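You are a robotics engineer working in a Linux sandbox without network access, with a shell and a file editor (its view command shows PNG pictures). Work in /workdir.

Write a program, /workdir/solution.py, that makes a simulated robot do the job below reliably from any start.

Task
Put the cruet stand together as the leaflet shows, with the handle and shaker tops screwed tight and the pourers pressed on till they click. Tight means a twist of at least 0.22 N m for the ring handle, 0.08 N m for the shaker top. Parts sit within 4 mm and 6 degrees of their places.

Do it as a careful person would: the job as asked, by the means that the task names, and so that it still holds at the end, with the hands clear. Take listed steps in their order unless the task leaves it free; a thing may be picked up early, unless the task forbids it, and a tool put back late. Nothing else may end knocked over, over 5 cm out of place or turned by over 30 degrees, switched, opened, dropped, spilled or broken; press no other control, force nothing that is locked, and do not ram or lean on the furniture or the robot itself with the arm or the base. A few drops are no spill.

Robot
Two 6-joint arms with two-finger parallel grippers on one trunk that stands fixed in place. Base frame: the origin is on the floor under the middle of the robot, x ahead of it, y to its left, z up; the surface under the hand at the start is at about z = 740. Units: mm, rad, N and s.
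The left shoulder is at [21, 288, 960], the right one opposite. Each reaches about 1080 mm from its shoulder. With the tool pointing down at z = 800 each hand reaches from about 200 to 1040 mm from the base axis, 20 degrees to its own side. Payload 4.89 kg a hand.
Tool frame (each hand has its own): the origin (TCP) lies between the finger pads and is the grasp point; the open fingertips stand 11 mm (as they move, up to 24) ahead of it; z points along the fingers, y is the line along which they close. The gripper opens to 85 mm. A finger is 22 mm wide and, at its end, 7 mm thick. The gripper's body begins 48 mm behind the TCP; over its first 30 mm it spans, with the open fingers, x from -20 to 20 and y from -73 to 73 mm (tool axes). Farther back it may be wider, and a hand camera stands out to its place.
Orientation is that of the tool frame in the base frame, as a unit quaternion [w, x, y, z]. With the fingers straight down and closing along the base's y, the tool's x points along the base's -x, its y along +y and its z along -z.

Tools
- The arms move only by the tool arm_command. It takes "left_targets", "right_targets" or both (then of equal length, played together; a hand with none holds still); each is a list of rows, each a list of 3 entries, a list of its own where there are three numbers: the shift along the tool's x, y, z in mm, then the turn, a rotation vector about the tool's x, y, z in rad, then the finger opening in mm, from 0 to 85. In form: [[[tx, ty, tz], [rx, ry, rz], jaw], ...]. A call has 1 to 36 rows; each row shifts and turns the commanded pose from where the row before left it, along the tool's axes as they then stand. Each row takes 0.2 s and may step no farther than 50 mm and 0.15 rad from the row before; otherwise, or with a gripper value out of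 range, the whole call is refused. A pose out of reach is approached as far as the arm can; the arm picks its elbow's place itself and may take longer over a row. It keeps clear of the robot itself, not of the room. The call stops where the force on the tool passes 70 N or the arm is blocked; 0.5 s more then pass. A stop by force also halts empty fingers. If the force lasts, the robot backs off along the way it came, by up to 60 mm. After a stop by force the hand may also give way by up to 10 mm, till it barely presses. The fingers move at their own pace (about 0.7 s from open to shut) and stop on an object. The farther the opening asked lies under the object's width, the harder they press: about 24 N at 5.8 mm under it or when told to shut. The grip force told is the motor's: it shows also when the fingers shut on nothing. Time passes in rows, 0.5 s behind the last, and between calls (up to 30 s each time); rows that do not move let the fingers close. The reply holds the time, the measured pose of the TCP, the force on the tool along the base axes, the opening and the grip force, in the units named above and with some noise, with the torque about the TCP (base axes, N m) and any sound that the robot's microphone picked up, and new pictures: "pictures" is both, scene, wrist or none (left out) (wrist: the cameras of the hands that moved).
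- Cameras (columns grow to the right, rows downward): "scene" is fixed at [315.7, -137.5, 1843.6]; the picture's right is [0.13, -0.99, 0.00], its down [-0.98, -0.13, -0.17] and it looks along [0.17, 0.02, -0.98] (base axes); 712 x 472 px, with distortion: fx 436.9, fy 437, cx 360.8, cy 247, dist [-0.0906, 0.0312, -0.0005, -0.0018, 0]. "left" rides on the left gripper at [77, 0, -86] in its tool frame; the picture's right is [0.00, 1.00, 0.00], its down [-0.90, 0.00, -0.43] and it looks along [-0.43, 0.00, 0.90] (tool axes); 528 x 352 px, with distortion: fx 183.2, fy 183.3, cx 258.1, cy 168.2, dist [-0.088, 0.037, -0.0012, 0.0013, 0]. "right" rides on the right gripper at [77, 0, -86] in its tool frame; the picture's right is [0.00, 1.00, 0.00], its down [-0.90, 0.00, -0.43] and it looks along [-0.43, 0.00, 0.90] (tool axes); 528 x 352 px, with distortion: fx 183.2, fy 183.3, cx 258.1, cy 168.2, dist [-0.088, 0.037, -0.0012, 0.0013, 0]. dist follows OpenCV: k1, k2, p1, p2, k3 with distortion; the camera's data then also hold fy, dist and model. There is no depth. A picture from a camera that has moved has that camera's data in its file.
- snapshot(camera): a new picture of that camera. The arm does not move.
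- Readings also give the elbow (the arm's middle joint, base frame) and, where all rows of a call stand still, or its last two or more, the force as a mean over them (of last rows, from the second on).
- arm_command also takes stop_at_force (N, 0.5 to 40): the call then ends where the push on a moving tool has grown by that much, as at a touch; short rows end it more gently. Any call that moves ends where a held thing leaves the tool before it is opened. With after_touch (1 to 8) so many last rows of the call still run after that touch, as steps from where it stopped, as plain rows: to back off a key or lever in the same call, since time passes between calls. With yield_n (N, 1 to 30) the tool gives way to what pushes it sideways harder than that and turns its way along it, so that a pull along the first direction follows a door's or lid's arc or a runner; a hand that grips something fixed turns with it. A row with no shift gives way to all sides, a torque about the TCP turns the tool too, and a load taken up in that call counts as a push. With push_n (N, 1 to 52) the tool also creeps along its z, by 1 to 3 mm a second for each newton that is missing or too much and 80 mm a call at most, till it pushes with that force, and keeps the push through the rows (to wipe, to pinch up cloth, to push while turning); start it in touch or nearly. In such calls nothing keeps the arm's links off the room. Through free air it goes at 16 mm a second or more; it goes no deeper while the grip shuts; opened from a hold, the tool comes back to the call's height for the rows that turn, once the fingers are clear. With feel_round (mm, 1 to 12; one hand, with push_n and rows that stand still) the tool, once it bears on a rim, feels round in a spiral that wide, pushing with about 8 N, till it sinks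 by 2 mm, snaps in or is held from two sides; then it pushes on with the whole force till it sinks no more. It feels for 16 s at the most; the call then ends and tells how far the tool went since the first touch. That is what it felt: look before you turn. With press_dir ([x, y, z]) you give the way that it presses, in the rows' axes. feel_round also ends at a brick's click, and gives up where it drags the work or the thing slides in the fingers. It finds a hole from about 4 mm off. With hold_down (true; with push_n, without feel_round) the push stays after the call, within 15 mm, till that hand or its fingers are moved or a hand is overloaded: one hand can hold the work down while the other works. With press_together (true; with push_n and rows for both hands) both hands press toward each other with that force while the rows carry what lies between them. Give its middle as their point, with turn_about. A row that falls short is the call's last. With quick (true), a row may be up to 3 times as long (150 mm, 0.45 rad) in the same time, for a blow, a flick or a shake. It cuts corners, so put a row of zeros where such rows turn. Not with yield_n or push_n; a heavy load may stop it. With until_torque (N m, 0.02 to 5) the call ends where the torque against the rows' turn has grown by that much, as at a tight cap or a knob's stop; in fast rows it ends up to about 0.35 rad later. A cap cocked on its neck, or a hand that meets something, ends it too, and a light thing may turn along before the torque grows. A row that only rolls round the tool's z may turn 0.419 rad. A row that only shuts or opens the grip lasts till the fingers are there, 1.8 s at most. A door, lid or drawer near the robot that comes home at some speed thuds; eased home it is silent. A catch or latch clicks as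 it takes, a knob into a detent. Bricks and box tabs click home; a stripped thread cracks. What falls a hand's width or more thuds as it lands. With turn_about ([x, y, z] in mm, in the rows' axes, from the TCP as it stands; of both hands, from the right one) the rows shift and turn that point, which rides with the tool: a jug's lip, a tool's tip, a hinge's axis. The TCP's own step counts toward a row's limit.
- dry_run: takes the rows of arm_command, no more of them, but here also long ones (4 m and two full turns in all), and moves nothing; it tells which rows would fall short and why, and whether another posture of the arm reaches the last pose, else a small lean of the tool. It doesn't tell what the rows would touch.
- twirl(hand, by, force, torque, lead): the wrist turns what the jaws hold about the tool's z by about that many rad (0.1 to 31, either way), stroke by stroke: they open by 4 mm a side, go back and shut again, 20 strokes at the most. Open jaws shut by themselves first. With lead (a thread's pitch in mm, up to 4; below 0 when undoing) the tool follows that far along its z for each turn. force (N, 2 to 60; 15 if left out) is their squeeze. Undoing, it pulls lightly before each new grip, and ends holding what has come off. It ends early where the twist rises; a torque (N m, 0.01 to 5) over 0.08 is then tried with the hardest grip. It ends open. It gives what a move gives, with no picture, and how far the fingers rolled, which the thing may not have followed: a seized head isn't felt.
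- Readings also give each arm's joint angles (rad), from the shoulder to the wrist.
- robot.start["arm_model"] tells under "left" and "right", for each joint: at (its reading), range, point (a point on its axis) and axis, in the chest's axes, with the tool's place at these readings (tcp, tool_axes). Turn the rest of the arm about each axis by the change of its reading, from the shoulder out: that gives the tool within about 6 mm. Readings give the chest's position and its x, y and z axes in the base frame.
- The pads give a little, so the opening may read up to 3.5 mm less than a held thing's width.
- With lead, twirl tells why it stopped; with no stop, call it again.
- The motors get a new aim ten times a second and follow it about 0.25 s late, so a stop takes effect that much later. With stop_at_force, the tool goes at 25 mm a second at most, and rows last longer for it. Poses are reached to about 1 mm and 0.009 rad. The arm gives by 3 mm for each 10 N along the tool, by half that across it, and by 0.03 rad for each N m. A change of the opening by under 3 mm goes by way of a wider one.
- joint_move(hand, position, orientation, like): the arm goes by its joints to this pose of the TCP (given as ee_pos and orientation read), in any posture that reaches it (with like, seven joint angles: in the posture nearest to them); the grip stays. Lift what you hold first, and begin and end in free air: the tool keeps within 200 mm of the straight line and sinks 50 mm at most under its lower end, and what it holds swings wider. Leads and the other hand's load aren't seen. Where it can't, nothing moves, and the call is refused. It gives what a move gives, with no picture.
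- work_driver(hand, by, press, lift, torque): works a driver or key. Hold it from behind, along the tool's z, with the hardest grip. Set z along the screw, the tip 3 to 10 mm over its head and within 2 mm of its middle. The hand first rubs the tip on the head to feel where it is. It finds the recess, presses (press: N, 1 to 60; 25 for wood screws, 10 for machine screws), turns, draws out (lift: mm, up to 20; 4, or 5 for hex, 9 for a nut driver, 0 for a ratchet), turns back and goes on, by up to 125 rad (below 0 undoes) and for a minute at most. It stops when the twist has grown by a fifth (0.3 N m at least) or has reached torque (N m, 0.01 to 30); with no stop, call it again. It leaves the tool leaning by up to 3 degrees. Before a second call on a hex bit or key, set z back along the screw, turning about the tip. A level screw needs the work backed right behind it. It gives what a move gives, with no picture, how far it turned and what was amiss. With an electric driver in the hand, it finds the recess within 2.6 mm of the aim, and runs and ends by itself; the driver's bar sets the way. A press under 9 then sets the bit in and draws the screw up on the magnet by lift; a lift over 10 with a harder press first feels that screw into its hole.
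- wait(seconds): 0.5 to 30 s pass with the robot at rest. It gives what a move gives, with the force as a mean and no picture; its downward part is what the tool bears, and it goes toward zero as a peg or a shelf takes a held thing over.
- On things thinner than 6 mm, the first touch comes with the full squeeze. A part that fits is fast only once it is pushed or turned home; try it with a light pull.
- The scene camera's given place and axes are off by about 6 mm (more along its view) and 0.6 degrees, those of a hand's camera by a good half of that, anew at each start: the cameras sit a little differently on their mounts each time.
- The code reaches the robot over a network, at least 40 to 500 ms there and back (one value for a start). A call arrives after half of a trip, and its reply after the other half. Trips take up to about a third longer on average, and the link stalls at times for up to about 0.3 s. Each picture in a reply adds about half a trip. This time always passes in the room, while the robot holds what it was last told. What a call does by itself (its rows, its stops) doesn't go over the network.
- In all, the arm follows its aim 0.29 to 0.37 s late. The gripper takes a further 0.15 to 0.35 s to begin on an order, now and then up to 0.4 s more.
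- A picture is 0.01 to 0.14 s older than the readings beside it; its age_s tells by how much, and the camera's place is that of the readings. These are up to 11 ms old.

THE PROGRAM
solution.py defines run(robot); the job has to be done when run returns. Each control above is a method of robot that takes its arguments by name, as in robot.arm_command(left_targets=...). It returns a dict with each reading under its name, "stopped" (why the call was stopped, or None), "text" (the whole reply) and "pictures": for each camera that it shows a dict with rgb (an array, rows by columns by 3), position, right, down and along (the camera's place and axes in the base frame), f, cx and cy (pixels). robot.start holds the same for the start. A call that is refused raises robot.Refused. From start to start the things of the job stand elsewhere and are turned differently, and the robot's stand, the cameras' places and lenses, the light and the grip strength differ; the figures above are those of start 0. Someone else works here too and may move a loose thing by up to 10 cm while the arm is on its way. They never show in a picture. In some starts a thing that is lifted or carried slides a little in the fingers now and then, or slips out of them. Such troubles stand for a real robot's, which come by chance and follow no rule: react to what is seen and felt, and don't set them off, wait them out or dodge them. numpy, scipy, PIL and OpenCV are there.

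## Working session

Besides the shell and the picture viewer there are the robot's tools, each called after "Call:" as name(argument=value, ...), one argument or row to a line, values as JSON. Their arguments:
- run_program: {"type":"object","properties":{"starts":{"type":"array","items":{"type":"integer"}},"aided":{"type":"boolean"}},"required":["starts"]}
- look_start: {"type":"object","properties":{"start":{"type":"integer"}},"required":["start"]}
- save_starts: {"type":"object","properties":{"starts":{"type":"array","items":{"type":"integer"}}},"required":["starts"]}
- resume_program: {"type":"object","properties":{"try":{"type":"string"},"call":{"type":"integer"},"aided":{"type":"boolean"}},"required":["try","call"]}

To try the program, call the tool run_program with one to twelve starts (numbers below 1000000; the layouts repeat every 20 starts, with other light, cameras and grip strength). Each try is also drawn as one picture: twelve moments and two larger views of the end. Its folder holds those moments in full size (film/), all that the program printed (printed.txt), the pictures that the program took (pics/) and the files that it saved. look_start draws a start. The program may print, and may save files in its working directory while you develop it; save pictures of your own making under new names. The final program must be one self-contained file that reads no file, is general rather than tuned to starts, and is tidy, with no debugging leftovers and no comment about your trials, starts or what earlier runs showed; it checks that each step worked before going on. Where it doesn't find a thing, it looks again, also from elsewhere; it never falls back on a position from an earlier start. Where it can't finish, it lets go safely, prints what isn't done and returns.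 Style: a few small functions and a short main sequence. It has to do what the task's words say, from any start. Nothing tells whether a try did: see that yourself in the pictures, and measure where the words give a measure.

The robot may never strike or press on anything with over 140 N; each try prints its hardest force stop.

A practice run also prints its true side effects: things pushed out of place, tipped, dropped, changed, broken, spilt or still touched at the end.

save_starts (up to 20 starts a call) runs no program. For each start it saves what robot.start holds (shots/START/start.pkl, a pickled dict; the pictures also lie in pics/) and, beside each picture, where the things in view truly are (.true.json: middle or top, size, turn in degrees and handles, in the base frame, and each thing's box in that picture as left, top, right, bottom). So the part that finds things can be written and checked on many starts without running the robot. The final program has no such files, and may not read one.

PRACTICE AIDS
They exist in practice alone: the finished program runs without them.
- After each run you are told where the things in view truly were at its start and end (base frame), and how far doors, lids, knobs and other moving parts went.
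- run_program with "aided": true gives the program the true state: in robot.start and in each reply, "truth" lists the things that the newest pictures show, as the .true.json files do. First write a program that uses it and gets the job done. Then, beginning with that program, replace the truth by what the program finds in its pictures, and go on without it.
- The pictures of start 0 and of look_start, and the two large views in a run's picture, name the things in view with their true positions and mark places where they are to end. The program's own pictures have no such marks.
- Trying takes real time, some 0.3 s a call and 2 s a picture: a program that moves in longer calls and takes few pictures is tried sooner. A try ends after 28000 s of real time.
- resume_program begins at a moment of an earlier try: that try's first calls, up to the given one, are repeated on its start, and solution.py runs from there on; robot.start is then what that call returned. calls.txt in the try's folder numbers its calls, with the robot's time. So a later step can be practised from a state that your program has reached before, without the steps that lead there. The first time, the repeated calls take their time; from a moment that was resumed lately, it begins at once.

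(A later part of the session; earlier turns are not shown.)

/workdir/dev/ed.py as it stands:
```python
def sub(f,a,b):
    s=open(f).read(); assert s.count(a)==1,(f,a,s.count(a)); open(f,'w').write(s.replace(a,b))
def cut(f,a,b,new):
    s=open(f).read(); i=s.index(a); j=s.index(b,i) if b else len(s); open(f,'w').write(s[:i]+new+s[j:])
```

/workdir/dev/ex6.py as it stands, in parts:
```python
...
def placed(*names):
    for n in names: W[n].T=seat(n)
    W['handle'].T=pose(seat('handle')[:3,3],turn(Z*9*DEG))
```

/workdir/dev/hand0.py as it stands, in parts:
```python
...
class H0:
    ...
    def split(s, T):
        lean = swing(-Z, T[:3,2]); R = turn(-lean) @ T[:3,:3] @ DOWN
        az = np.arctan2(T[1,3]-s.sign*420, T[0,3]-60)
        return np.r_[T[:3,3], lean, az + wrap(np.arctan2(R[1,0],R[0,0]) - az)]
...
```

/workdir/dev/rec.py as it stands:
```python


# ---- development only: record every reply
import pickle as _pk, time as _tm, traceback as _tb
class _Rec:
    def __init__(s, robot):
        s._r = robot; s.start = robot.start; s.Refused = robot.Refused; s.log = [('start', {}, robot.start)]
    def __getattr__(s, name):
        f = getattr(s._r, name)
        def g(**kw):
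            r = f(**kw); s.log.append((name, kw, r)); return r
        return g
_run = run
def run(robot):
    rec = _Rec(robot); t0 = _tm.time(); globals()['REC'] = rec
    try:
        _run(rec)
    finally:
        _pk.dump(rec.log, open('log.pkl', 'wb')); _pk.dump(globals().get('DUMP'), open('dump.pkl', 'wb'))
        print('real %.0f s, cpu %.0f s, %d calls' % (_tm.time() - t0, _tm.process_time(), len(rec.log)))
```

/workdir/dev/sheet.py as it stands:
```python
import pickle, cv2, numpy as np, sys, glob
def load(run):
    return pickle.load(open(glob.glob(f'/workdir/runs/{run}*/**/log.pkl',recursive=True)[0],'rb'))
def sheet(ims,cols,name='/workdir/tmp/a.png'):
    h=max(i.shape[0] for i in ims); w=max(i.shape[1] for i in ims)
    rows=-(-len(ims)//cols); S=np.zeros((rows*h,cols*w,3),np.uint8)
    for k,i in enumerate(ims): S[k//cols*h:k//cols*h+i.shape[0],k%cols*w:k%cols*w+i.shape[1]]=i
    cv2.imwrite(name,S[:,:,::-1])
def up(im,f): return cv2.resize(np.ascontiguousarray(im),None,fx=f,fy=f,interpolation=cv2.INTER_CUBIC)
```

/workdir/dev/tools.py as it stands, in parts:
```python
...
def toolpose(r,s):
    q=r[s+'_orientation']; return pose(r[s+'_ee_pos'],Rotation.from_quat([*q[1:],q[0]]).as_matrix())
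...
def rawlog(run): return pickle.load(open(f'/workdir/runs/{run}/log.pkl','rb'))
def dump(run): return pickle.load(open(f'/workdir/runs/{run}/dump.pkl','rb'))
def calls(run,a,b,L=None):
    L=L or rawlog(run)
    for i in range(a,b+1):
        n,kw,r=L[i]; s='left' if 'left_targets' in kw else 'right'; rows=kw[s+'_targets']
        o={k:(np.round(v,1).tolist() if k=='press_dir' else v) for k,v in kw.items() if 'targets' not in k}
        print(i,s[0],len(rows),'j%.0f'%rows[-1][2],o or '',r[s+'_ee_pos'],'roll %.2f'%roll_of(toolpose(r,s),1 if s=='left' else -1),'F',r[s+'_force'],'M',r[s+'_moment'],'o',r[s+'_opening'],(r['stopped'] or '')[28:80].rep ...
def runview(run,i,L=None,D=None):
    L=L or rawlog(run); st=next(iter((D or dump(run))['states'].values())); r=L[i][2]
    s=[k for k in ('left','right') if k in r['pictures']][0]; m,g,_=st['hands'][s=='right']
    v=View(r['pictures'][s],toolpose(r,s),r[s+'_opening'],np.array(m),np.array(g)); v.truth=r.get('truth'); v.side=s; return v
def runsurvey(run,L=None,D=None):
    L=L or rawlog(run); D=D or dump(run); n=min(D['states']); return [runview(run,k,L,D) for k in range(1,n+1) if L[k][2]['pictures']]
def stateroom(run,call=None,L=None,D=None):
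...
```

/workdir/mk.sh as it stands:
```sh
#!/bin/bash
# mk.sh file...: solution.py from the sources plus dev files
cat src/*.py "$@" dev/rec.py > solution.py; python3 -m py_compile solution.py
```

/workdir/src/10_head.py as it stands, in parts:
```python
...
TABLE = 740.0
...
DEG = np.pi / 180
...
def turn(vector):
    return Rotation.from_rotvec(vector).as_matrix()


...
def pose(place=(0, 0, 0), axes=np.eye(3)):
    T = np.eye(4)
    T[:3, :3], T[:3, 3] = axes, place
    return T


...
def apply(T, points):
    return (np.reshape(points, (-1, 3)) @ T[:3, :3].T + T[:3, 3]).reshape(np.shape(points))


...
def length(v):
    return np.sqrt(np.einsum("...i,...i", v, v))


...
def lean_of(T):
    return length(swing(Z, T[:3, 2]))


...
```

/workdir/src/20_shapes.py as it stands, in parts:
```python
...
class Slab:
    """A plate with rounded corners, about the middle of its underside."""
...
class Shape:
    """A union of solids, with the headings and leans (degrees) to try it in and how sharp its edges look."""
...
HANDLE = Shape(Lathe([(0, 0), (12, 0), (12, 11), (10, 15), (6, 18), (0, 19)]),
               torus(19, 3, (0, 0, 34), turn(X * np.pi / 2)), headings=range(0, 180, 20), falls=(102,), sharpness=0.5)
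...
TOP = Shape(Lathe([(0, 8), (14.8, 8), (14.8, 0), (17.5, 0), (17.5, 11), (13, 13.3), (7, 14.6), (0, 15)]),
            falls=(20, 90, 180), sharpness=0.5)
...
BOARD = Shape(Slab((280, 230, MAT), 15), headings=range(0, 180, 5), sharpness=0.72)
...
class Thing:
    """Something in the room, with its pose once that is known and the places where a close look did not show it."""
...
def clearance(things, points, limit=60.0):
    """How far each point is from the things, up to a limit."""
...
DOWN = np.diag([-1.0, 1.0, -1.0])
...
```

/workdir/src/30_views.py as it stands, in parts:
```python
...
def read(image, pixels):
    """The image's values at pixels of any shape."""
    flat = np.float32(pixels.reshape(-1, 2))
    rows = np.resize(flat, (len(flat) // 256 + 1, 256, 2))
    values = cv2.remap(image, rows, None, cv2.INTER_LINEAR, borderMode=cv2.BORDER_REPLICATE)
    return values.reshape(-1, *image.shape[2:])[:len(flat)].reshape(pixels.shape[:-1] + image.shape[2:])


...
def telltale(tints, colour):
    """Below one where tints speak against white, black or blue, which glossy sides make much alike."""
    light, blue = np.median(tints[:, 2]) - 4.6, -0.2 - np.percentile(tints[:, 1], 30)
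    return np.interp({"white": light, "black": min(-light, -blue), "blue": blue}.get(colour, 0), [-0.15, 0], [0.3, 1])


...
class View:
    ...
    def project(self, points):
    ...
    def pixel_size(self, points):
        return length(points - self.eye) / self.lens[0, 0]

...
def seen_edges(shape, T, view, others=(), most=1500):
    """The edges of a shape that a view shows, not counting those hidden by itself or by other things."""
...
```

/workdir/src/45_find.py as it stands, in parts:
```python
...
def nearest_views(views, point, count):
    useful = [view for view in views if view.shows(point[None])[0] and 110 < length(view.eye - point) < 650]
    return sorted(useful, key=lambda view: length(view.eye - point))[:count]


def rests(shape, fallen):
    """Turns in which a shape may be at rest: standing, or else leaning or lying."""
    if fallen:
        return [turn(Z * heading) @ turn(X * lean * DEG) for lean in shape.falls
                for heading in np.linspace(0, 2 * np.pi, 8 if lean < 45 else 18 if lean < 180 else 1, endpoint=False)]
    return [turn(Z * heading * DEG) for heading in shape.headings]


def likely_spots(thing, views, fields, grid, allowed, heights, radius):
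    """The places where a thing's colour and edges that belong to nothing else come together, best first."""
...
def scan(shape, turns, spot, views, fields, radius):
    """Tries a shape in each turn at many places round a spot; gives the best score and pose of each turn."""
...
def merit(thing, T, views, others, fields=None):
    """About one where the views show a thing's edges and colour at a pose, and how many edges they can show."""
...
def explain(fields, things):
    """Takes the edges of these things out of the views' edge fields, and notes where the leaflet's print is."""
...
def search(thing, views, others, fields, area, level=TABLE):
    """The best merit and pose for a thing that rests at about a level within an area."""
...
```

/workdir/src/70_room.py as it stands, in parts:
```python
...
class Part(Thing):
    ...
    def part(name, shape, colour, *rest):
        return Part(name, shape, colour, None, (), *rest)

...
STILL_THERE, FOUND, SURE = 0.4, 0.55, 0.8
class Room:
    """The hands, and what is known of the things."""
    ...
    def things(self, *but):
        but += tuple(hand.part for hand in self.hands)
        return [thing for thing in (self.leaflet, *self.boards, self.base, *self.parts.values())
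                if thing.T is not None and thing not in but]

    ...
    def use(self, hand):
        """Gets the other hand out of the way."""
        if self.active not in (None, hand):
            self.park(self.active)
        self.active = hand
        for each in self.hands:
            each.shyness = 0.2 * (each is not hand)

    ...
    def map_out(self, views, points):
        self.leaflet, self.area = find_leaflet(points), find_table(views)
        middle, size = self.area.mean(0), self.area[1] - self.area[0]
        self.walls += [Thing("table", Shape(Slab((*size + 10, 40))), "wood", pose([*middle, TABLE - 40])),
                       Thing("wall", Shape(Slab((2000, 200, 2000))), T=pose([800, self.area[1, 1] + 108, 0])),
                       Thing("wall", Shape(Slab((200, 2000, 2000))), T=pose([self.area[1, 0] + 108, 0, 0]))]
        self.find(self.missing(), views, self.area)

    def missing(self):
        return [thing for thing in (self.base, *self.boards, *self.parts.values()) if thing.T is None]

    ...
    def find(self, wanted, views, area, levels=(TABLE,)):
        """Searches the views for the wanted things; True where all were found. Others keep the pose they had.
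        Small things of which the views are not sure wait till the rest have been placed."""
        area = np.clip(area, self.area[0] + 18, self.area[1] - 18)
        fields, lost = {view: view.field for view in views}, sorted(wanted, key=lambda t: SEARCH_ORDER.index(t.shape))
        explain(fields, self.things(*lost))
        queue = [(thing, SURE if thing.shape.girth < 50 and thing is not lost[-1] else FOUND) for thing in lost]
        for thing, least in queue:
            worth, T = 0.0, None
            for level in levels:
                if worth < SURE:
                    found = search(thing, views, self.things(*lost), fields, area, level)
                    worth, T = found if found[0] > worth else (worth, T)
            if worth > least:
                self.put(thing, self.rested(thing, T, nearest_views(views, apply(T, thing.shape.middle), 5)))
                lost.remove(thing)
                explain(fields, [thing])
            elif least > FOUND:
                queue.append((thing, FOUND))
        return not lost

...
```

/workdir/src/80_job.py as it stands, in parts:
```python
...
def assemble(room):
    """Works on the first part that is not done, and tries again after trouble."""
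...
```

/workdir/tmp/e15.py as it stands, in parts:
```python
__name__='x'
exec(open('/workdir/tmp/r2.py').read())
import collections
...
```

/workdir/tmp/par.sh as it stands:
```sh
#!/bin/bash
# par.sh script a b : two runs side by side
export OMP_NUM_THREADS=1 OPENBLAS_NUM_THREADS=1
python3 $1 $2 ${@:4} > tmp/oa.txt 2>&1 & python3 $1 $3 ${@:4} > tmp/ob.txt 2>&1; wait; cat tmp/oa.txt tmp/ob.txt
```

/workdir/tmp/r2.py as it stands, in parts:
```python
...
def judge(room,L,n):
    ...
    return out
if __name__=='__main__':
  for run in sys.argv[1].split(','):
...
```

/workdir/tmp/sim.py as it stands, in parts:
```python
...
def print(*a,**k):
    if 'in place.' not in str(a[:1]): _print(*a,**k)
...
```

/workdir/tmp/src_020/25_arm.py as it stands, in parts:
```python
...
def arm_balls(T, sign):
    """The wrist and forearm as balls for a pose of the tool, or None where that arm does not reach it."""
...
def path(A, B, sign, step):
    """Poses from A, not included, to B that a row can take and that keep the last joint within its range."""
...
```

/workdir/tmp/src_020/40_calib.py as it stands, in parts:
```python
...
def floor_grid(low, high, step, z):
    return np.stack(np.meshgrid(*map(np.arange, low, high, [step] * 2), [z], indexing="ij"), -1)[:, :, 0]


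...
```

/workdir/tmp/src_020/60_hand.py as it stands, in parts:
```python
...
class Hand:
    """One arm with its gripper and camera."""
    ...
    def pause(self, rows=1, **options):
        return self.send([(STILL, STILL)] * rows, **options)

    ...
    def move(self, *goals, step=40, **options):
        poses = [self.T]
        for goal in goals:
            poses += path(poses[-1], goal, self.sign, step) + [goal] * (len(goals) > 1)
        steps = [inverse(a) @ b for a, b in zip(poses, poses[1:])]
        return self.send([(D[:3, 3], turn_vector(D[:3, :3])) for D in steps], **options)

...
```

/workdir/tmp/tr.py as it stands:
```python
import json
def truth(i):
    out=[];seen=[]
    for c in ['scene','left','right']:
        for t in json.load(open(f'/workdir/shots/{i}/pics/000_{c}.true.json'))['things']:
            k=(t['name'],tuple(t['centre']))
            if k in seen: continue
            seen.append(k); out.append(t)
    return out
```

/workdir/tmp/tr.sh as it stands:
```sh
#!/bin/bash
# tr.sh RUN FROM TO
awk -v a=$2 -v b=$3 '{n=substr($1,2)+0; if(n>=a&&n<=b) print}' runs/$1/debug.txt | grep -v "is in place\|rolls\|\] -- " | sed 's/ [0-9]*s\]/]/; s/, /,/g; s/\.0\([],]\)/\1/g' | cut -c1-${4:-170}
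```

```bash
cd /workdir && cat > tmp/p1.py <<'EOF'
exec(open('/workdir/dev/tools.py').read())
run='019_start0'; L=rawlog(run); D=dump(run); V=runsurvey(run,L,D)[:18]; room=stateroom(run,None,L,D)
p=room.parts['pepper shaker']; T0=p.T.copy(); print(p.middle, lean_of(p.T)/DEG)
near=nearest_views(V,p.middle,5); others=room.things(p)
print('merit at old',merit(p,T0,near,others))
tints=[]
for view in near:
    points, across = seen_edges(p.shape, T0, view, others)
    tints.append(read(view.tint, view.project(points - across * 2.5 * view.pixel_size(points)[:, None])))
tints=np.vstack(tints); print(np.median(tints,0), np.percentile(tints[:,1],30), telltale(tints,'black'))
p.T=None
fields={v:v.field for v in V}; explain(fields,room.things())
area=np.clip(room.area,room.area[0]+18,room.area[1]-18)
grid=floor_grid(*area,5,TABLE); solid=[o for o in room.things() if o.shape is not BOARD]
allowed=clearance(solid,grid+12*Z,10.)>0
for radius in (p.shape.reach,p.shape.girth):
    sp=likely_spots(p,V,fields,grid,allowed,[12],radius)[:6]; print(radius,sp)
turns=rests(p.shape,True); print(len(turns),3+60//(len(turns)+2))
for spot in likely_spots(p,V,fields,grid,allowed,[12],p.shape.reach)[:5]:
    f=sorted(scan(p.shape,turns,spot,nearest_views(V,spot+15*Z,4),fields,p.shape.reach),key=lambda q:-q[0])[:3]
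    print(spot,[(round(s,2),apply(T,p.shape.middle).round(),round(lean_of(T)/DEG)) for s,T in f])
print(search(p,V,room.things(),fields,area)[0])
EOF
python3 tmp/p1.py
```

```text
[747.92 -89.26 757.11] 90.41953817612145
merit at old (np.float64(0.8105781078338623), 607)
[0.06 0.16 4.19] 0.08155443 1.0
38.910152916687444 [[ 748.  -82.  740.]
 [1018.  423.  740.]
 [1018.  603.  740.]
 [1018. -547.  740.]
 [1018.  508.  740.]
 [ 703. -547.  740.]]
17.0 [[ 743.  -62.  740.]
 [1018.  423.  740.]
 [1018.  518.  740.]
 [1018. -532.  740.]
 [1018. -497.  740.]
 [ 788.  178.  740.]]
27 5
[748. -82. 740.] [(np.float64(0.31), array([748., -90., 757.]), 90), (np.float64(0.25), array([748., -87., 757.]), 90), (np.float64(0.16), array([753., -85., 757.]), 90)]
[1018.  423.  740.] [(np.float64(0.13), array([1031.,  404.,  766.]), 90), (np.float64(0.12), array([1034.,  404.,  766.]), 90), (np.float64(0.11), array([999., 410., 757.]), 90)]
[1018.  603.  740.] [(np.float64(0.11), array([1037.,  584.,  766.]), 90), (np.float64(0.09), array([1002.,  584.,  757.]), 90), (np.float64(0.09), array([1005.,  584.,  757.]), 90)]
[1018. -547.  740.] [(np.float64(0.08), array([ 999., -528.,  757.]), 90), (np.float64(0.08), array([1005., -528.,  757.]), 90), (np.float64(0.08), array([1002., -528.,  757.]), 90)]
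[1018.  508.  740.] [(np.float64(0.11), array([1037.,  513.,  766.]), 90), (np.float64(0.11), array([1037.,  508.,  766.]), 90), (np.float64(0.08), array([1037.,  497.,  766.]), 90)]
0.7069199463876886
```

```bash
cd /workdir && cat > tmp/p2.py <<'EOF'
exec(open('/workdir/tmp/r2.py').read().split("if __name__")[0])
_s2=search
def search(thing,*a):
    t0=time.time(); r=_s2(thing,*a); print(thing.name,'%.2f'%r[0],None if r[1] is None else (apply(r[1],thing.shape.middle).round(),round(lean_of(r[1])/DEG)),'%.1fs'%(time.time()-t0)); return r
run=sys.argv[1]; L=rawlog(run); D=dump(run); V=runsurvey(run,L,D)[:18]; room=stateroom(run,None,L,D)
for t in (room.base,*room.boards,*room.parts.values()): t.T=None
room.find(room.missing(),V,room.area); print(judge(room,L,41))
EOF
python3 tmp/p2.py 019_start0
```

```text
base 0.96 (array([609.,  -6., 816.]), 0) 9.2s
board 1.08 (array([672., 248., 743.]), 0) 3.7s
board 1.03 (array([ 666., -250.,  743.]), 0) 3.9s
gallery 0.95 (array([603., 288., 752.]), 2) 16.5s
green cruet 1.00 (array([ 891., -266.,  790.]), 1) 2.2s
red cruet 1.11 (array([ 577., -169.,  800.]), 1) 2.3s
pot 1.36 (array([ 429., -391.,  766.]), 2) 1.4s
liner 1.41 (array([ 473., -142.,  772.]), 1) 1.7s
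salt shaker 1.02 (array([ 848., -381.,  774.]), 1) 2.2s
pepper shaker 0.71 (array([748., -89., 755.]), 90) 7.8s
lid 0.92 (array([ 679., -156.,  762.]), 2) 1.5s
green pourer 1.15 (array([710., -76., 760.]), 1) 1.4s
red pourer 1.12 (array([ 566., -408.,  759.]), 1) 1.5s
stem 1.11 (array([772., 167., 790.]), 0) 2.3s
ring handle 1.07 (array([780., -22., 767.]), 2) 2.6s
salt top 0.93 (array([ 531., -249.,  756.]), 5) 1.5s
pepper top 0.89 (array([748., -69., 756.]), 19) 6.3s
left coaster 0.93 (array([483.,  11., 744.]), 2) 1.2s
right coaster 0.92 (array([491., 157., 744.]), 1) 1.4s
pepper shaker 0.43 (array([748., -89., 755.]), 90) 6.9s
['MISSING pepper shaker 0.43']
```

```bash
cd /workdir && cat > tmp/ed1.py <<'EOF'
exec(open('dev/ed.py').read())
f='src/70_room.py'
sub(f,'''        Small things of which the views are not sure wait till the rest have been placed."""''','''        A handle and a top look much alike, so one that is in doubt waits till the rest have been placed."""''')
sub(f,'''SURE if thing.shape.girth < 50 and thing is not lost[-1] else FOUND''','''SURE if thing.shape in (HANDLE, TOP) and thing is not lost[-1] else FOUND''')
EOF
python3 tmp/ed1.py && tmp/par.sh tmp/r2.py 019_start0,020_start1,020_start8 020_start10,020_start18,019_start9; cat tmp/sim.py tmp/sim2.py
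```

```text
019_start0 78 s ['pepper shaker 0.71', 'BAD pepper top [ 693. -351.  759.] lean 8 true [531.0, -249.0, 756.0] 0 w 0.82']
020_start1 67 s ['gallery lean 0.8/0 dz 0.9']
020_start8 67 s []
020_start10 61 s []
020_start18 66 s ['gallery lean 4.5/5 dz -0.4']
019_start9 76 s []
exec(open('/workdir/dev/tools.py').read())
class Fake:
    Refused=KeyError
    def __init__(s,start): s.start=start; s.T={k:toolpose(start,k) for k in ('left','right')}; s.n=0; s.rows=0; s.pics=0; s.open={'left':85,'right':85}
    def arm_command(s,**kw):
        side='left' if 'left_targets' in kw else 'right'; s.n+=1; s.pics+='pictures' in kw
        for sh,ro,jaw in kw[side+'_targets']:
            assert length(np.array(sh))<=50 and length(np.array(ro))<=(.15 if ro[0] or ro[1] else .41),(sh,ro); s.rows+=1
            s.T[side]=s.T[side]@pose(sh,turn(ro)); s.open[side]=jaw if jaw else W[0]
        if 'push_n' not in kw and 'stop_at_force' not in kw and arm_balls(s.T[side],1 if side=='left' else -1) is None: print('   unreachable',s.T[side][:3,3])
        r=dict(stopped='asked' if 'until_torque' in kw else None,text='heard: snap',pictures={side:s.start['pictures'][side]})
        for k in s.T:
            q=Rotation.from_matrix(s.T[k][:3,:3]).as_quat(); r.update({k+'_ee_pos':s.T[k][:3,3].copy(),k+'_orientation':[q[3],*q[:3]],k+'_opening':s.open[k],k+'_moment':[0,0,.4],k+'_force':[0,0,0]})
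        return r
W=[0]
Hand.view=lambda s:(s.pause(pictures='wrist'),None)[1]
Room.confirm=lambda *a:True; Room.review=lambda *a:True; Room.find=lambda *a,**k:True
merit=lambda *a,**k:(1,100); fit=lambda sh,T,*a,**k:T; check_hold=lambda *a:None
_pu=pick_up
def pick_up(room,part,plan):
    W[0]=plan.grip.width; T=part.T@plan.hold
    print('  %s: %s tilt %.0f w%d/%d'%(part.name,plan.hand.side[0],np.degrees(np.arccos(-plan.hold[2,2])),plan.grip.width,plan.opening),end=';'); return _pu(room,part,plan)
_rg=close_on
def close_on(hand,w,j=0): W[0]=w; _rg(hand,w,j)
_fr=free_rolls
def free_rolls(*a): r=_fr(*a); print(' range %.0f'%np.degrees(r[1]-r[0]),end=''); return r
_print=print
def print(*a,**k):
    if 'in place.' not in str(a[:1]): _print(*a,**k)
def make(st,start):
    rob=Fake(start); room=Room(rob); room.find=lambda *a:True
    global find_table; find_table=lambda v:st['area']
    room.walls=[Thing("trunk", Shape(Slab((380, 380, 1600), 150)), T=np.eye(4))]; room.map_out([],st['points'])
    for t,T in zip((room.base,*room.boards,*room.parts.values()),st['T']): t.T=T
    for h in room.hands: h.move(pose([420, h.sign * 400, 1090], DOWN))
    room.use(room.hands[1]); return rob,room
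if __name__=='__main__':
  for n in map(int,sys.argv[1].split(',')):
    t0=time.time(); rob,room=make(pickle.load(open(f'tmp/room{n}.pkl','rb')),loadlog(f'004_start{n}')[0]); print('\n== start',n)
    for p in room.parts.values():
        if lean_of(p.T)>3: p.T=pose([*p.middle[:2],749])
    try: assemble(room)
    except Trouble as e: print('GAVE UP',e)
    print('\n',rob.n,'calls',rob.pics,'pics',rob.rows*.2,'s; cpu %.0f'%(time.time()-t0))
__name__='x'
exec(open('/workdir/tmp/sim.py').read())
def load(run,call):
    st=dump(run)['states'][call]; rob=Fake(rawlog(run)[0][2]); room=Room(rob); room.find=lambda *a:True
    global find_table,find_leaflet
    find_table=lambda v:np.array(st['area']); find_leaflet=lambda p: Thing("leaflet", Shape(Slab((st['leaflet'][1], 320, 120), 1, (0, 145, -118))), T=np.array(st['leaflet'][0]))
    room.walls=[Thing("trunk", Shape(Slab((380, 380, 1600), 150)), T=np.eye(4))]; room.map_out([],None)
    for t,T in zip((room.base,*room.boards,*room.parts.values()),st['T']): t.T=None if T is None else np.array(T)
    for p,s in zip(room.parts.values(),st['seated']): p.seated=p.tight=s
    for h in room.hands: h.move(pose([420, h.sign * 400, 1090], DOWN))
    room.use(room.hands[1]); return rob,room
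if sys.argv[1:]:
    run=sys.argv[1]; S=dump(run)['states']; call=int(sys.argv[2]) if sys.argv[2:] else max(S); rob,room=load(run,call); t0=time.time()
    for p in room.parts.values():
        if not p.seated and p.T is not None: print(p.name,p.middle,lean_of(p.T)/DEG,p.T[:3,2])
    print(room.leaflet.T,room.leaflet.shape.half)
    try:
        assemble(room)
    except Trouble as e: print('GAVE UP',e)
    print('cpu',time.time()-t0)
```

```bash
cd /workdir && cat > tmp/sim.py <<'EOF'
exec(open('/workdir/dev/tools.py').read())
class Fake:
    Refused=KeyError
    def __init__(s,start): s.start=start; s.T={k:toolpose(start,k) for k in ('left','right')}; s.n=0; s.rows=0; s.pics=0; s.open={'left':85,'right':85}
    def arm_command(s,**kw):
        side='left' if 'left_targets' in kw else 'right'; s.n+=1; s.pics+='pictures' in kw
        for sh,ro,jaw in kw[side+'_targets']:
            assert length(np.array(sh))<=50 and length(np.array(ro))<=(.15 if ro[0] or ro[1] else .41),(sh,ro); s.rows+=1
            s.T[side]=s.T[side]@pose(sh,turn(ro)); s.open[side]=jaw if jaw else W[0]
        if 'push_n' not in kw and 'stop_at_force' not in kw and arm_balls(s.T[side],1 if side=='left' else -1) is None: print('   unreachable',s.T[side][:3,3])
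        r=dict(stopped='asked' if 'until_torque' in kw else None,text='heard: snap',pictures={side:s.start['pictures'][side]})
        for k in s.T:
            q=Rotation.from_matrix(s.T[k][:3,:3]).as_quat(); r.update({k+'_ee_pos':s.T[k][:3,3].copy(),k+'_orientation':[q[3],*q[:3]],k+'_opening':s.open[k],k+'_moment':[0,0,.4],k+'_force':[0,0,0]})
        return r
W=[0]
Hand.view=lambda s:(s.pause(pictures='wrist'),None)[1]
Room.confirm=Room.review=Room.make_sure=Room.seen_in_place=lambda *a:True; Room.find=lambda *a,**k:True
merit=lambda *a,**k:(1,100); fit=lambda sh,T,*a,**k:T; check_hold=lambda *a:None
_pu=pick_up
def pick_up(room,part,plan):
    W[0]=plan.grip.width; T=part.T@plan.hold; tilt=np.degrees(np.arccos(np.clip(-plan.hold[2,2],-1,1)))
    if tilt>30 or lean_of(part.T)>.15: print(' %s(%.0f) %s t%.0f;'%(part.name,lean_of(part.T)/DEG,plan.hand.side[0],tilt),end='')
    return _pu(room,part,plan)
_rg=close_on
def close_on(hand,w,j=0): W[0]=w; _rg(hand,w,j)
_fr=free_rolls
def free_rolls(*a):
    r=_fr(*a)
    if r[1]-r[0]<1.5: print(' range %.0f'%np.degrees(r[1]-r[0]),end='')
    return r
_print=print
def print(*a,**k):
    if 'in place.' not in str(a[:1]): _print(*a,**{**k,'end':' '})
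def load(run,call=None,Ts=None):
    S=dump(run)['states']; st=S[call or min(S)]; rob=Fake(rawlog(run)[0][2]); room=Room(rob)
    global find_table,find_leaflet
    find_table=lambda v:np.array(st['area']); find_leaflet=lambda p: Thing("leaflet", Shape(Slab((st['leaflet'][1], 320, 120), 1, (0, 145, -118))), T=np.array(st['leaflet'][0]))
    room.walls=[Thing("trunk", Shape(Slab((380, 380, 1600), 150)), T=np.eye(4))]; room.map_out([],None)
    for t,T in zip((room.base,*room.boards,*room.parts.values()),Ts or st['T']): t.T=None if T is None else np.array(T)
    for p,s in zip(room.parts.values(),st['seated']): p.seated=p.tight=s
    for h in room.hands: h.move(pose([420, h.sign * 400, 1090], DOWN))
    room.use(room.hands[1]); return rob,room
def dry(rob,room):
    t0=time.time()
    try: assemble(room)
    except Trouble as e: print('GAVE UP',e)
    _print('|',rob.n,'calls',rob.pics,'pics %.0f s; cpu %.0f'%(rob.rows*.2,time.time()-t0),flush=True)
if __name__=='__main__':
  for run in sys.argv[1].split(','):
    rob,room=load(run,None,pickle.load(open(f'tmp/T_{run}.pkl','rb')) if os.path.exists(f'tmp/T_{run}.pkl') else None); print('==',run)
    dry(rob,room)
EOF
rm tmp/sim2.py; tmp/par.sh tmp/sim.py 020_start18,020_start8 020_start10,020_start4
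```

```text
== 020_start18  ring handle(104) l t70; Standing the salt top on a free spot.  salt top(12) l t12; | 458 calls 124 pics 831 s; cpu 104
== 020_start8 Standing the pepper top on a free spot.  pepper top(13) r t0; | 439 calls 114 pics 772 s; cpu 84
== 020_start10 Standing the left coaster on a free spot.  left coaster(12) l t0; Standing the right coaster on a free spot.  right coaster(10) l t0; Standing the pot on a free spot.  pot(16) r t25; Standing the pepper top on a free spot. | 478 calls 124 pics 840 s; cpu 107
== 020_start4 Laying the red cruet on a free spot.  red cruet(89) r t110; Standing the red cruet on a free spot.  red cruet(89) l t45; | 450 calls 118 pics 794 s; cpu 85
```

```bash
cd /workdir && ./mk.sh dev/dbg.py && rm -rf tmp/src_021 && cp -r src tmp/src_021
```

```text
(no output)
```

Call:
run_program(
  starts=[4,18,7],
  aided=true,
)

```text
start 4: the program ran to its end; ended at 1778 s after 632 calls; force stops 0; side effects: none; picture: runs/021_start4/film.png
truly, at the start (base frame, mm): marble cruet base middle [625.0, 5.0, 816.0], turned -95.0 degrees; ring gallery middle [532.0, 315.0, 754.0], turned 165.0 degrees; wooden stem middle [731.0, 189.0, 791.0], turned -84.0 degrees; cork coaster middle [756.0, 33.0, 744.0], turned 82.0 degrees; green oil cruet middle [831.0, -451.0, 791.0], turned 140.0 degrees; cork coaster middle [684.0, 376.0, 753.0], turned -176.0 degrees; red vinegar cruet middle [879.0, -318.0, 763.0], turned 94.0 degrees; white salt shaker middle [444.0, -108.0, 775.0], turned -134.0 degrees; black pepper shaker middle [413.0, -266.0, 775.0], turned -117.0 degrees; yellow mustard pot middle [767.0, -76.0, 767.0], turned 130.0 degrees; blue pot liner middle [665.0, -353.0, 781.0], turned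 137.0 degrees; yellow pot lid middle [502.0, -428.0, 754.0], turned 166.0 degrees; ring handle middle [416.0, 76.0, 768.0], turned 22.0 degrees; green pourer middle [554.0, -197.0, 769.0], turned 43.0 degrees; red pourer middle [774.0, -211.0, 769.0], turned -105.0 degrees; shaker top middle [360.0, -127.0, 747.0], turned 165.0 degrees
truly, at the end (base frame, mm): marble cruet base middle [625.0, 5.0, 816.0], turned -95.0 degrees; ring gallery middle [624.0, 5.0, 793.0], turned -95.0 degrees; wooden stem middle [649.0, 3.0, 840.0], turned -89.0 degrees; cork coaster middle [646.0, -49.0, 764.0], turned 49.0 degrees; green oil cruet middle [654.0, 55.0, 820.0], turned 91.0 degrees; cork coaster middle [654.0, 54.0, 764.0], turned 120.0 degrees; red vinegar cruet middle [645.0, -49.0, 820.0], turned -16.0 degrees; white salt shaker middle [604.0, 74.0, 795.0], turned -11.0 degrees; black pepper shaker middle [593.0, -59.0, 795.0], turned -53.0 degrees; yellow mustard pot middle [596.0, 6.0, 787.0], turned 156.0 degrees; blue pot liner middle [595.0, 7.0, 797.0], turned 147.0 degrees; yellow pot lid middle [595.0, 7.0, 835.0], turned -138.0 degrees; ring handle middle [650.0, 3.0, 911.0], turned 105.0 degrees; green pourer middle [654.0, 55.0, 881.0], turned 98.0 degrees; red pourer middle [645.0, -49.0, 881.0], turned -65.0 degrees; shaker top middle [593.0, -59.0, 830.0], turned 42.0 degrees
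[73] The right coaster is not where it was seen; looking for it.
[232] The pot has slid in the fingers.
[491] Laying the red cruet on a free spot.
[513] Standing the red cruet on a free spot.
[546] Trouble: the left hand was stopped: stopped in row 7 (left hand): the held thing left the tool; the commanded pose is now the measured one.
[577] The red cruet has slid in the fingers.
[632] real 1846 s, cpu 285 s, 633 calls

start 18: the program ran to its end; ended at 921 s after 273 calls; force stops 0; side effects: none; picture: runs/021_start18/film.png
truly, at the start (base frame, mm): marble cruet base middle [754.0, 150.0, 816.0], turned -91.0 degrees; ring gallery middle [709.0, 589.0, 752.0], turned 148.0 degrees; wooden stem middle [865.0, 390.0, 791.0], turned -80.0 degrees; cork coaster middle [601.0, 87.0, 744.0], turned 78.0 degrees; green oil cruet middle [904.0, -171.0, 800.0], turned -176.0 degrees; cork coaster middle [880.0, 190.0, 744.0], turned 158.0 degrees; red vinegar cruet middle [866.0, -95.0, 800.0], turned -90.0 degrees; white salt shaker middle [862.0, 86.0, 775.0], turned 155.0 degrees; black pepper shaker middle [761.0, -63.0, 784.0], turned -170.0 degrees; yellow mustard pot middle [871.0, -259.0, 767.0], turned -143.0 degrees; blue pot liner middle [628.0, 199.0, 772.0], turned -121.0 degrees; yellow pot lid middle [797.0, -258.0, 754.0], turned 168.0 degrees; ring handle middle [589.0, 286.0, 748.0], turned -39.0 degrees; green pourer middle [460.0, 76.0, 760.0], turned 147.0 degrees; red pourer middle [568.0, -299.0, 760.0], turned 132.0 degrees; shaker top middle [764.0, -127.0, 756.0], turned -65.0 degrees
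truly, at the end (base frame, mm): marble cruet base middle [769.0, 148.0, 816.0], turned -92.0 degrees; ring gallery middle [768.0, 147.0, 793.0], turned -92.0 degrees; wooden stem middle [794.0, 146.0, 840.0], turned -96.0 degrees; cork coaster middle [795.0, 199.0, 764.0], turned 46.0 degrees; green oil cruet middle [904.0, -171.0, 800.0], turned -176.0 degrees; cork coaster middle [793.0, 94.0, 764.0], turned 126.0 degrees; red vinegar cruet middle [866.0, -95.0, 800.0], turned -90.0 degrees; white salt shaker middle [862.0, 86.0, 775.0], turned 155.0 degrees; black pepper shaker middle [761.0, -63.0, 784.0], turned -170.0 degrees; yellow mustard pot middle [871.0, -259.0, 767.0], turned -143.0 degrees; blue pot liner middle [628.0, 199.0, 772.0], turned -121.0 degrees; yellow pot lid middle [797.0, -258.0, 754.0], turned 168.0 degrees; ring handle middle [798.0, 158.0, 914.0], turned 34.0 degrees; green pourer middle [460.0, 76.0, 760.0], turned 147.0 degrees; red pourer middle [568.0, -299.0, 760.0], turned 132.0 degrees; shaker top middle [764.0, -127.0, 756.0], turned -65.0 degrees
[205] Trouble: the base is not to be found.
[248] Trouble: there is no free way for the right hand.
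[255] Trouble: there is no free way for the right hand.
[262] Trouble: there is no free way for the right hand.
[269] Trouble: there is no free way for the right hand.
[269] Giving up: there is no free way for the right hand. Not done: ring handle, pot, liner, lid, salt shaker, pepper shaker, salt top, pepper top, green cruet, red cruet, green pourer, red pourer
[273] real 988 s, cpu 209 s, 274 calls

start 7: the program ran to its end; ended at 1521 s after 554 calls; force stops 0; side effects: none; picture: runs/021_start7/film.png
truly, at the start (base frame, mm): marble cruet base middle [568.0, 91.0, 816.0], turned -88.0 degrees; ring gallery middle [672.0, 493.0, 753.0], turned 150.0 degrees; wooden stem middle [727.0, 285.0, 791.0], turned -89.0 degrees; cork coaster middle [424.0, 119.0, 744.0], turned 65.0 degrees; green oil cruet middle [723.0, -149.0, 800.0], turned 159.0 degrees; cork coaster middle [533.0, 266.0, 753.0], turned -146.0 degrees; red vinegar cruet middle [561.0, -72.0, 800.0], turned -56.0 degrees; white salt shaker middle [399.0, -116.0, 775.0], turned -152.0 degrees; black pepper shaker middle [593.0, -350.0, 775.0], turned 33.0 degrees; yellow mustard pot middle [643.0, -74.0, 776.0], turned 46.0 degrees; blue pot liner middle [701.0, -350.0, 772.0], turned 39.0 degrees; yellow pot lid middle [637.0, -150.0, 763.0], turned 169.0 degrees; ring handle middle [423.0, 247.0, 768.0], turned 51.0 degrees; green pourer middle [428.0, -180.0, 760.0], turned 124.0 degrees; red pourer middle [482.0, -241.0, 769.0], turned 103.0 degrees; shaker top middle [833.0, -162.0, 747.0], turned 151.0 degrees
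truly, at the end (base frame, mm): marble cruet base middle [569.0, 91.0, 816.0], turned -88.0 degrees; ring gallery middle [567.0, 91.0, 793.0], turned -88.0 degrees; wooden stem middle [593.0, 91.0, 840.0], turned -102.0 degrees; cork coaster middle [595.0, 40.0, 764.0], turned 38.0 degrees; green oil cruet middle [591.0, 144.0, 820.0], turned 101.0 degrees; cork coaster middle [591.0, 143.0, 764.0], turned -177.0 degrees; red vinegar cruet middle [595.0, 40.0, 820.0], turned -54.0 degrees; white salt shaker middle [541.0, 156.0, 795.0], turned -9.0 degrees; black pepper shaker middle [545.0, 25.0, 795.0], turned 103.0 degrees; yellow mustard pot middle [537.0, 89.0, 787.0], turned 50.0 degrees; blue pot liner middle [537.0, 89.0, 797.0], turned 52.0 degrees; yellow pot lid middle [538.0, 89.0, 835.0], turned 171.0 degrees; ring handle middle [593.0, 92.0, 911.0], turned 109.0 degrees; green pourer middle [591.0, 144.0, 881.0], turned -159.0 degrees; red pourer middle [595.0, 40.0, 881.0], turned 149.0 degrees; shaker top middle [541.0, 156.0, 830.0], turned 150.0 degrees
[251] The liner has slid in the fingers.
[501] The red cruet has slid in the fingers.
[554] real 1695 s, cpu 263 s, 555 calls
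```

```bash
cd /workdir && tmp/tr.sh 021_start18 120 275 200
```

```text
[120]   confirm stem True [864.8,390.5,791.5] lean 0.0 merit [[1.25,95],[1.16,95]] err [-0.2,0.5,0.5] tilt 0
[125]   picked True opening 17.5
[129]   before err [-0.1,0.6,-0.2] tilt 0 lean 0.3
[133]   lowered [0.7,0.6,-0.1] F [0.4,-0.5,0.5]
[139]   confirm base True [753.9,149.7,816.5] lean 0.0 merit [[0.92,342],[0.86,313]] err [-0.1,-0.3,0.5] tilt 0
[139]   stand stem off [-0.7,0.7,-0]  err [-0.1,-0.2,0.5] tilt 0
[139] pick ring handle [589.3,287.7,749] lean 104 left tilt 70 w24/40
[147]   confirm ring handle True [590,287.1,749] lean 104.0 merit [[1.2,98],[1.02,109],[1.07,113],[1.02,111]] err [1,1.1,1] tilt 102
[151]   picked True opening 23.9
[157]   confirm base True [753.7,150,816.5] lean 0.0 merit [[0.87,273],[0.85,308]] err [-0.3,-0,0.5] tilt 0
[163]   confirm base True [753.8,150,816.5] lean 0.0 merit [[0.84,275],[0.87,301]] err [-0.2,0,0.5] tilt 0
[165]   before err [-0.3,0.5,-1.4] tilt 2 lean 0.3
[168]   lowered [-0.6,0.4,-1.3] F [0.4,-0.5,0.2]
[174]   confirm base False [753.8,150,816.5] lean 0.0 merit [[0.07,317],[0.06,292]] err [-0.2,0,0.5] tilt 0
[180]   find False [('base',([754,150,816],0))]
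[205]   find False [('base',([754,150,816],0))]
[205] Trouble: the base is not to be found.
[212]   confirm base False [753.8,150,816.5] lean 0.0 merit [[0.11,281],[-0.03,367]] 
[219]   find False [('base',([754,150,816],0))]
[244]   find True [('base',([769,148,816],0))]
[248]   confirm base True [769.1,147.4,816.5] lean 0.0 merit [[1.12,286],[0.97,363]] err [0.1,-0.6,0.5] tilt 0
[248]   stand ring handle off [-0.7,0.2,-0]  err [-4.4,-10.7,-3] tilt 27
[248] measure_stand cpu 38
[248] Trouble: there is no free way for the right hand.
[255]   confirm base True [769,147.3,816.5] lean 0.0 merit [[0.9,375],[1.08,288]] err [-0,-0.7,0.5] tilt 0
[255]   stand ring handle off [-1,-0,-0]  err [-4.7,-10.6,-3] tilt 27
[255] Trouble: there is no free way for the right hand.
[262]   confirm base True [769.2,147.5,816.5] lean 0.0 merit [[1.06,286],[0.91,375]] err [0.2,-0.5,0.5] tilt 0
[262]   stand ring handle off [-0.8,0.1,-0]  err [-4.4,-10.6,-3] tilt 27
[262] Trouble: there is no free way for the right hand.
[269]   confirm base True [768.9,147.5,816.5] lean 0.0 merit [[0.91,371],[1.06,285]] err [-0.1,-0.5,0.5] tilt 0
[269]   stand ring handle off [-0.6,0.3,-0]  err [-4.5,-10.7,-3] tilt 27
[269] Trouble: there is no free way for the right hand.
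[269] Giving up: there is no free way for the right hand. Not done: ring handle,pot,liner,lid,salt shaker,pepper shaker,salt top,pepper top,green cruet,red cruet,green pourer,red pourer
[273] real 988 s,cpu 209 s,274 calls
```

View /workdir/runs/021_start18/film.png

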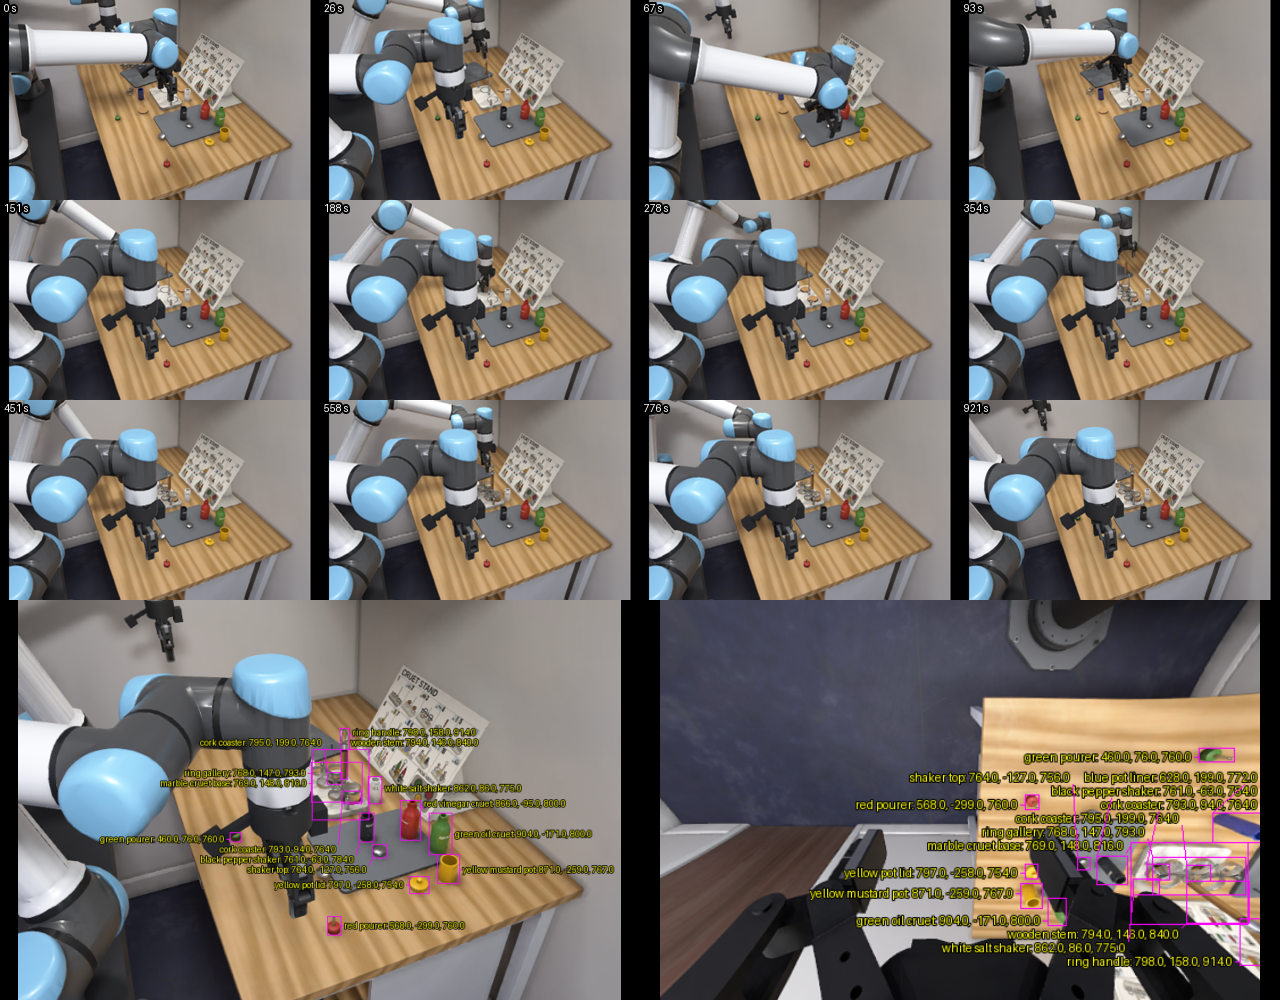

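```bash
cd /workdir && cat > tmp/p3.py <<'EOF'
exec(open('/workdir/dev/tools.py').read())
run='021_start18'; L=rawlog(run); D=dump(run)
calls(run,163,174,L)
for i in range(163,175):
    r=L[i][2]
    for t in r.get('truth') or []:
        if t['name'] in ('marble cruet base','ring handle'): print(i,t['name'],t['centre'],t['tilt'],t['yaw'])
for i in (168,169,170,171): 
    T=toolpose(L[i][2],'left'); print(i,T[:3,2],T[:3,1],T[:3,3])
V=[runview(run,i,L,D) for i in range(163,176) if L[i][2]['pictures']]
sheet([v.rgb for v in V],3,'tmp/a.png') if 0 else None
import inspect; print(inspect.signature(sheet))
EOF
python3 tmp/p3.py; cat dev/sheet.py
```

```text
163 l 1 j0 {'pictures': 'wrist'} [711.4, 166.2, 900.8] roll -1.49 F [-0.3, 0.0, -0.3] M [-0.01, 0.0, 0.0] o 23.8 
164 l 20 j0  [762.0, 154.2, 926.2] roll 0.05 F [0.6, -0.8, -0.6] M [-0.03, -0.02, 0.04] o 23.8 
165 l 1 j0 {'pictures': 'wrist'} [762.0, 154.2, 926.3] roll 0.06 F [-0.1, 0.0, -0.4] M [-0.01, 0.03, 0.02] o 23.8 
166 l 5 j0 {'stop_at_force': 8} [763.1, 154.5, 905.4] roll 0.05 F [0.6, -0.3, -0.5] M [-0.03, 0.03, 0.01] o 23.8 
167 l 1 j0  [762.7, 153.4, 906.7] roll 0.05 F [0.2, 0.3, -0.3] M [0.0, -0.01, -0.02] o 23.8 
168 l 11 j0 {'stop_at_force': 6} [761.8, 154.5, 894.4] roll 0.05 F [0.4, -0.5, 0.2] M [-0.04, 0.04, -0.04] o 23.8 ): the force on the tool changed by as much as was a
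169 l 2 j33  [761.8, 154.5, 894.5] roll 0.05 F [0.4, -0.1, 0.4] M [-0.01, -0.02, -0.01] o 32.9 
170 l 7 j33  [761.4, 153.0, 971.4] roll 0.05 F [0.1, 0.1, -1.0] M [-0.02, -0.01, -0.02] o 32.9 
171 l 19 j85  [754.8, 151.3, 959.7] roll 1.50 F [-0.4, -0.2, -0.1] M [0.03, 0.0, 0.0] o 85.1 
172 l 1 j85 {'pictures': 'wrist'} [754.8, 151.3, 959.7] roll 1.50 F [-0.1, 0.0, 0.5] M [-0.01, 0.0, 0.02] o 85.1 
173 l 27 j85  [753.1, 149.6, 959.3] roll -1.50 F [-0.6, 0.2, 1.0] M [-0.02, 0.01, 0.06] o 85.1 
174 l 1 j85 {'pictures': 'wrist'} [753.1, 149.6, 959.3] roll -1.50 F [-0.2, -0.5, -0.1] M [-0.01, 0.0, 0.03] o 85.1 
163 marble cruet base [754.0, 150.0, 816.0] 0 -91.0
163 ring handle [718.0, 190.0, 892.0] 68 163.0
164 marble cruet base [754.0, 150.0, 816.0] 0 -91.0
164 ring handle [778.0, 149.0, 947.0] 2 69.0
165 marble cruet base [754.0, 150.0, 816.0] 0 -91.0
165 ring handle [778.0, 149.0, 947.0] 2 69.0
166 marble cruet base [754.0, 150.0, 816.0] 0 -91.0
166 ring handle [779.0, 150.0, 926.0] 2 69.0
167 marble cruet base [754.0, 150.0, 816.0] 0 -91.0
167 ring handle [779.0, 149.0, 927.0] 2 69.0
168 marble cruet base [754.0, 150.0, 816.0] 0 -91.0
168 ring handle [778.0, 150.0, 915.0] 0 69.0
169 marble cruet base [754.0, 150.0, 816.0] 0 -91.0
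169 ring handle [778.0, 150.0, 915.0] 0 69.0
170 marble cruet base [769.0, 148.0, 816.0] 0 -92.0
170 ring handle [798.0, 158.0, 914.0] 27 34.0
171 marble cruet base [769.0, 148.0, 816.0] 0 -92.0
171 ring handle [798.0, 158.0, 914.0] 27 34.0
172 marble cruet base [769.0, 148.0, 816.0] 0 -92.0
172 ring handle [798.0, 158.0, 914.0] 27 34.0
173 marble cruet base [769.0, 148.0, 816.0] 0 -92.0
173 ring handle [798.0, 158.0, 914.0] 27 34.0
174 marble cruet base [769.0, 148.0, 816.0] 0 -92.0
174 ring handle [798.0, 158.0, 914.0] 27 34.0
168 [ 0.9  -0.26 -0.34] [0.28 0.96 0.  ] [761.8 154.5 894.4]
169 [ 0.9  -0.26 -0.34] [0.28 0.96 0.  ] [761.8 154.5 894.5]
170 [ 0.9  -0.26 -0.34] [0.28 0.96 0.  ] [761.4 153.  971.4]
171 [-0. -0. -1.] [ 0.99 -0.12 -0.  ] [754.8 151.3 959.7]
(ims, cols, name='/workdir/tmp/a.png')
import pickle, cv2, numpy as np, sys, glob
def load(run):
    return pickle.load(open(glob.glob(f'/workdir/runs/{run}*/**/log.pkl',recursive=True)[0],'rb'))
def sheet(ims,cols,name='/workdir/tmp/a.png'):
    h=max(i.shape[0] for i in ims); w=max(i.shape[1] for i in ims)
    rows=-(-len(ims)//cols); S=np.zeros((rows*h,cols*w,3),np.uint8)
    for k,i in enumerate(ims): S[k//cols*h:k//cols*h+i.shape[0],k%cols*w:k%cols*w+i.shape[1]]=i
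    cv2.imwrite(name,S[:,:,::-1])
def up(im,f): return cv2.resize(np.ascontiguousarray(im),None,fx=f,fy=f,interpolation=cv2.INTER_CUBIC)
```

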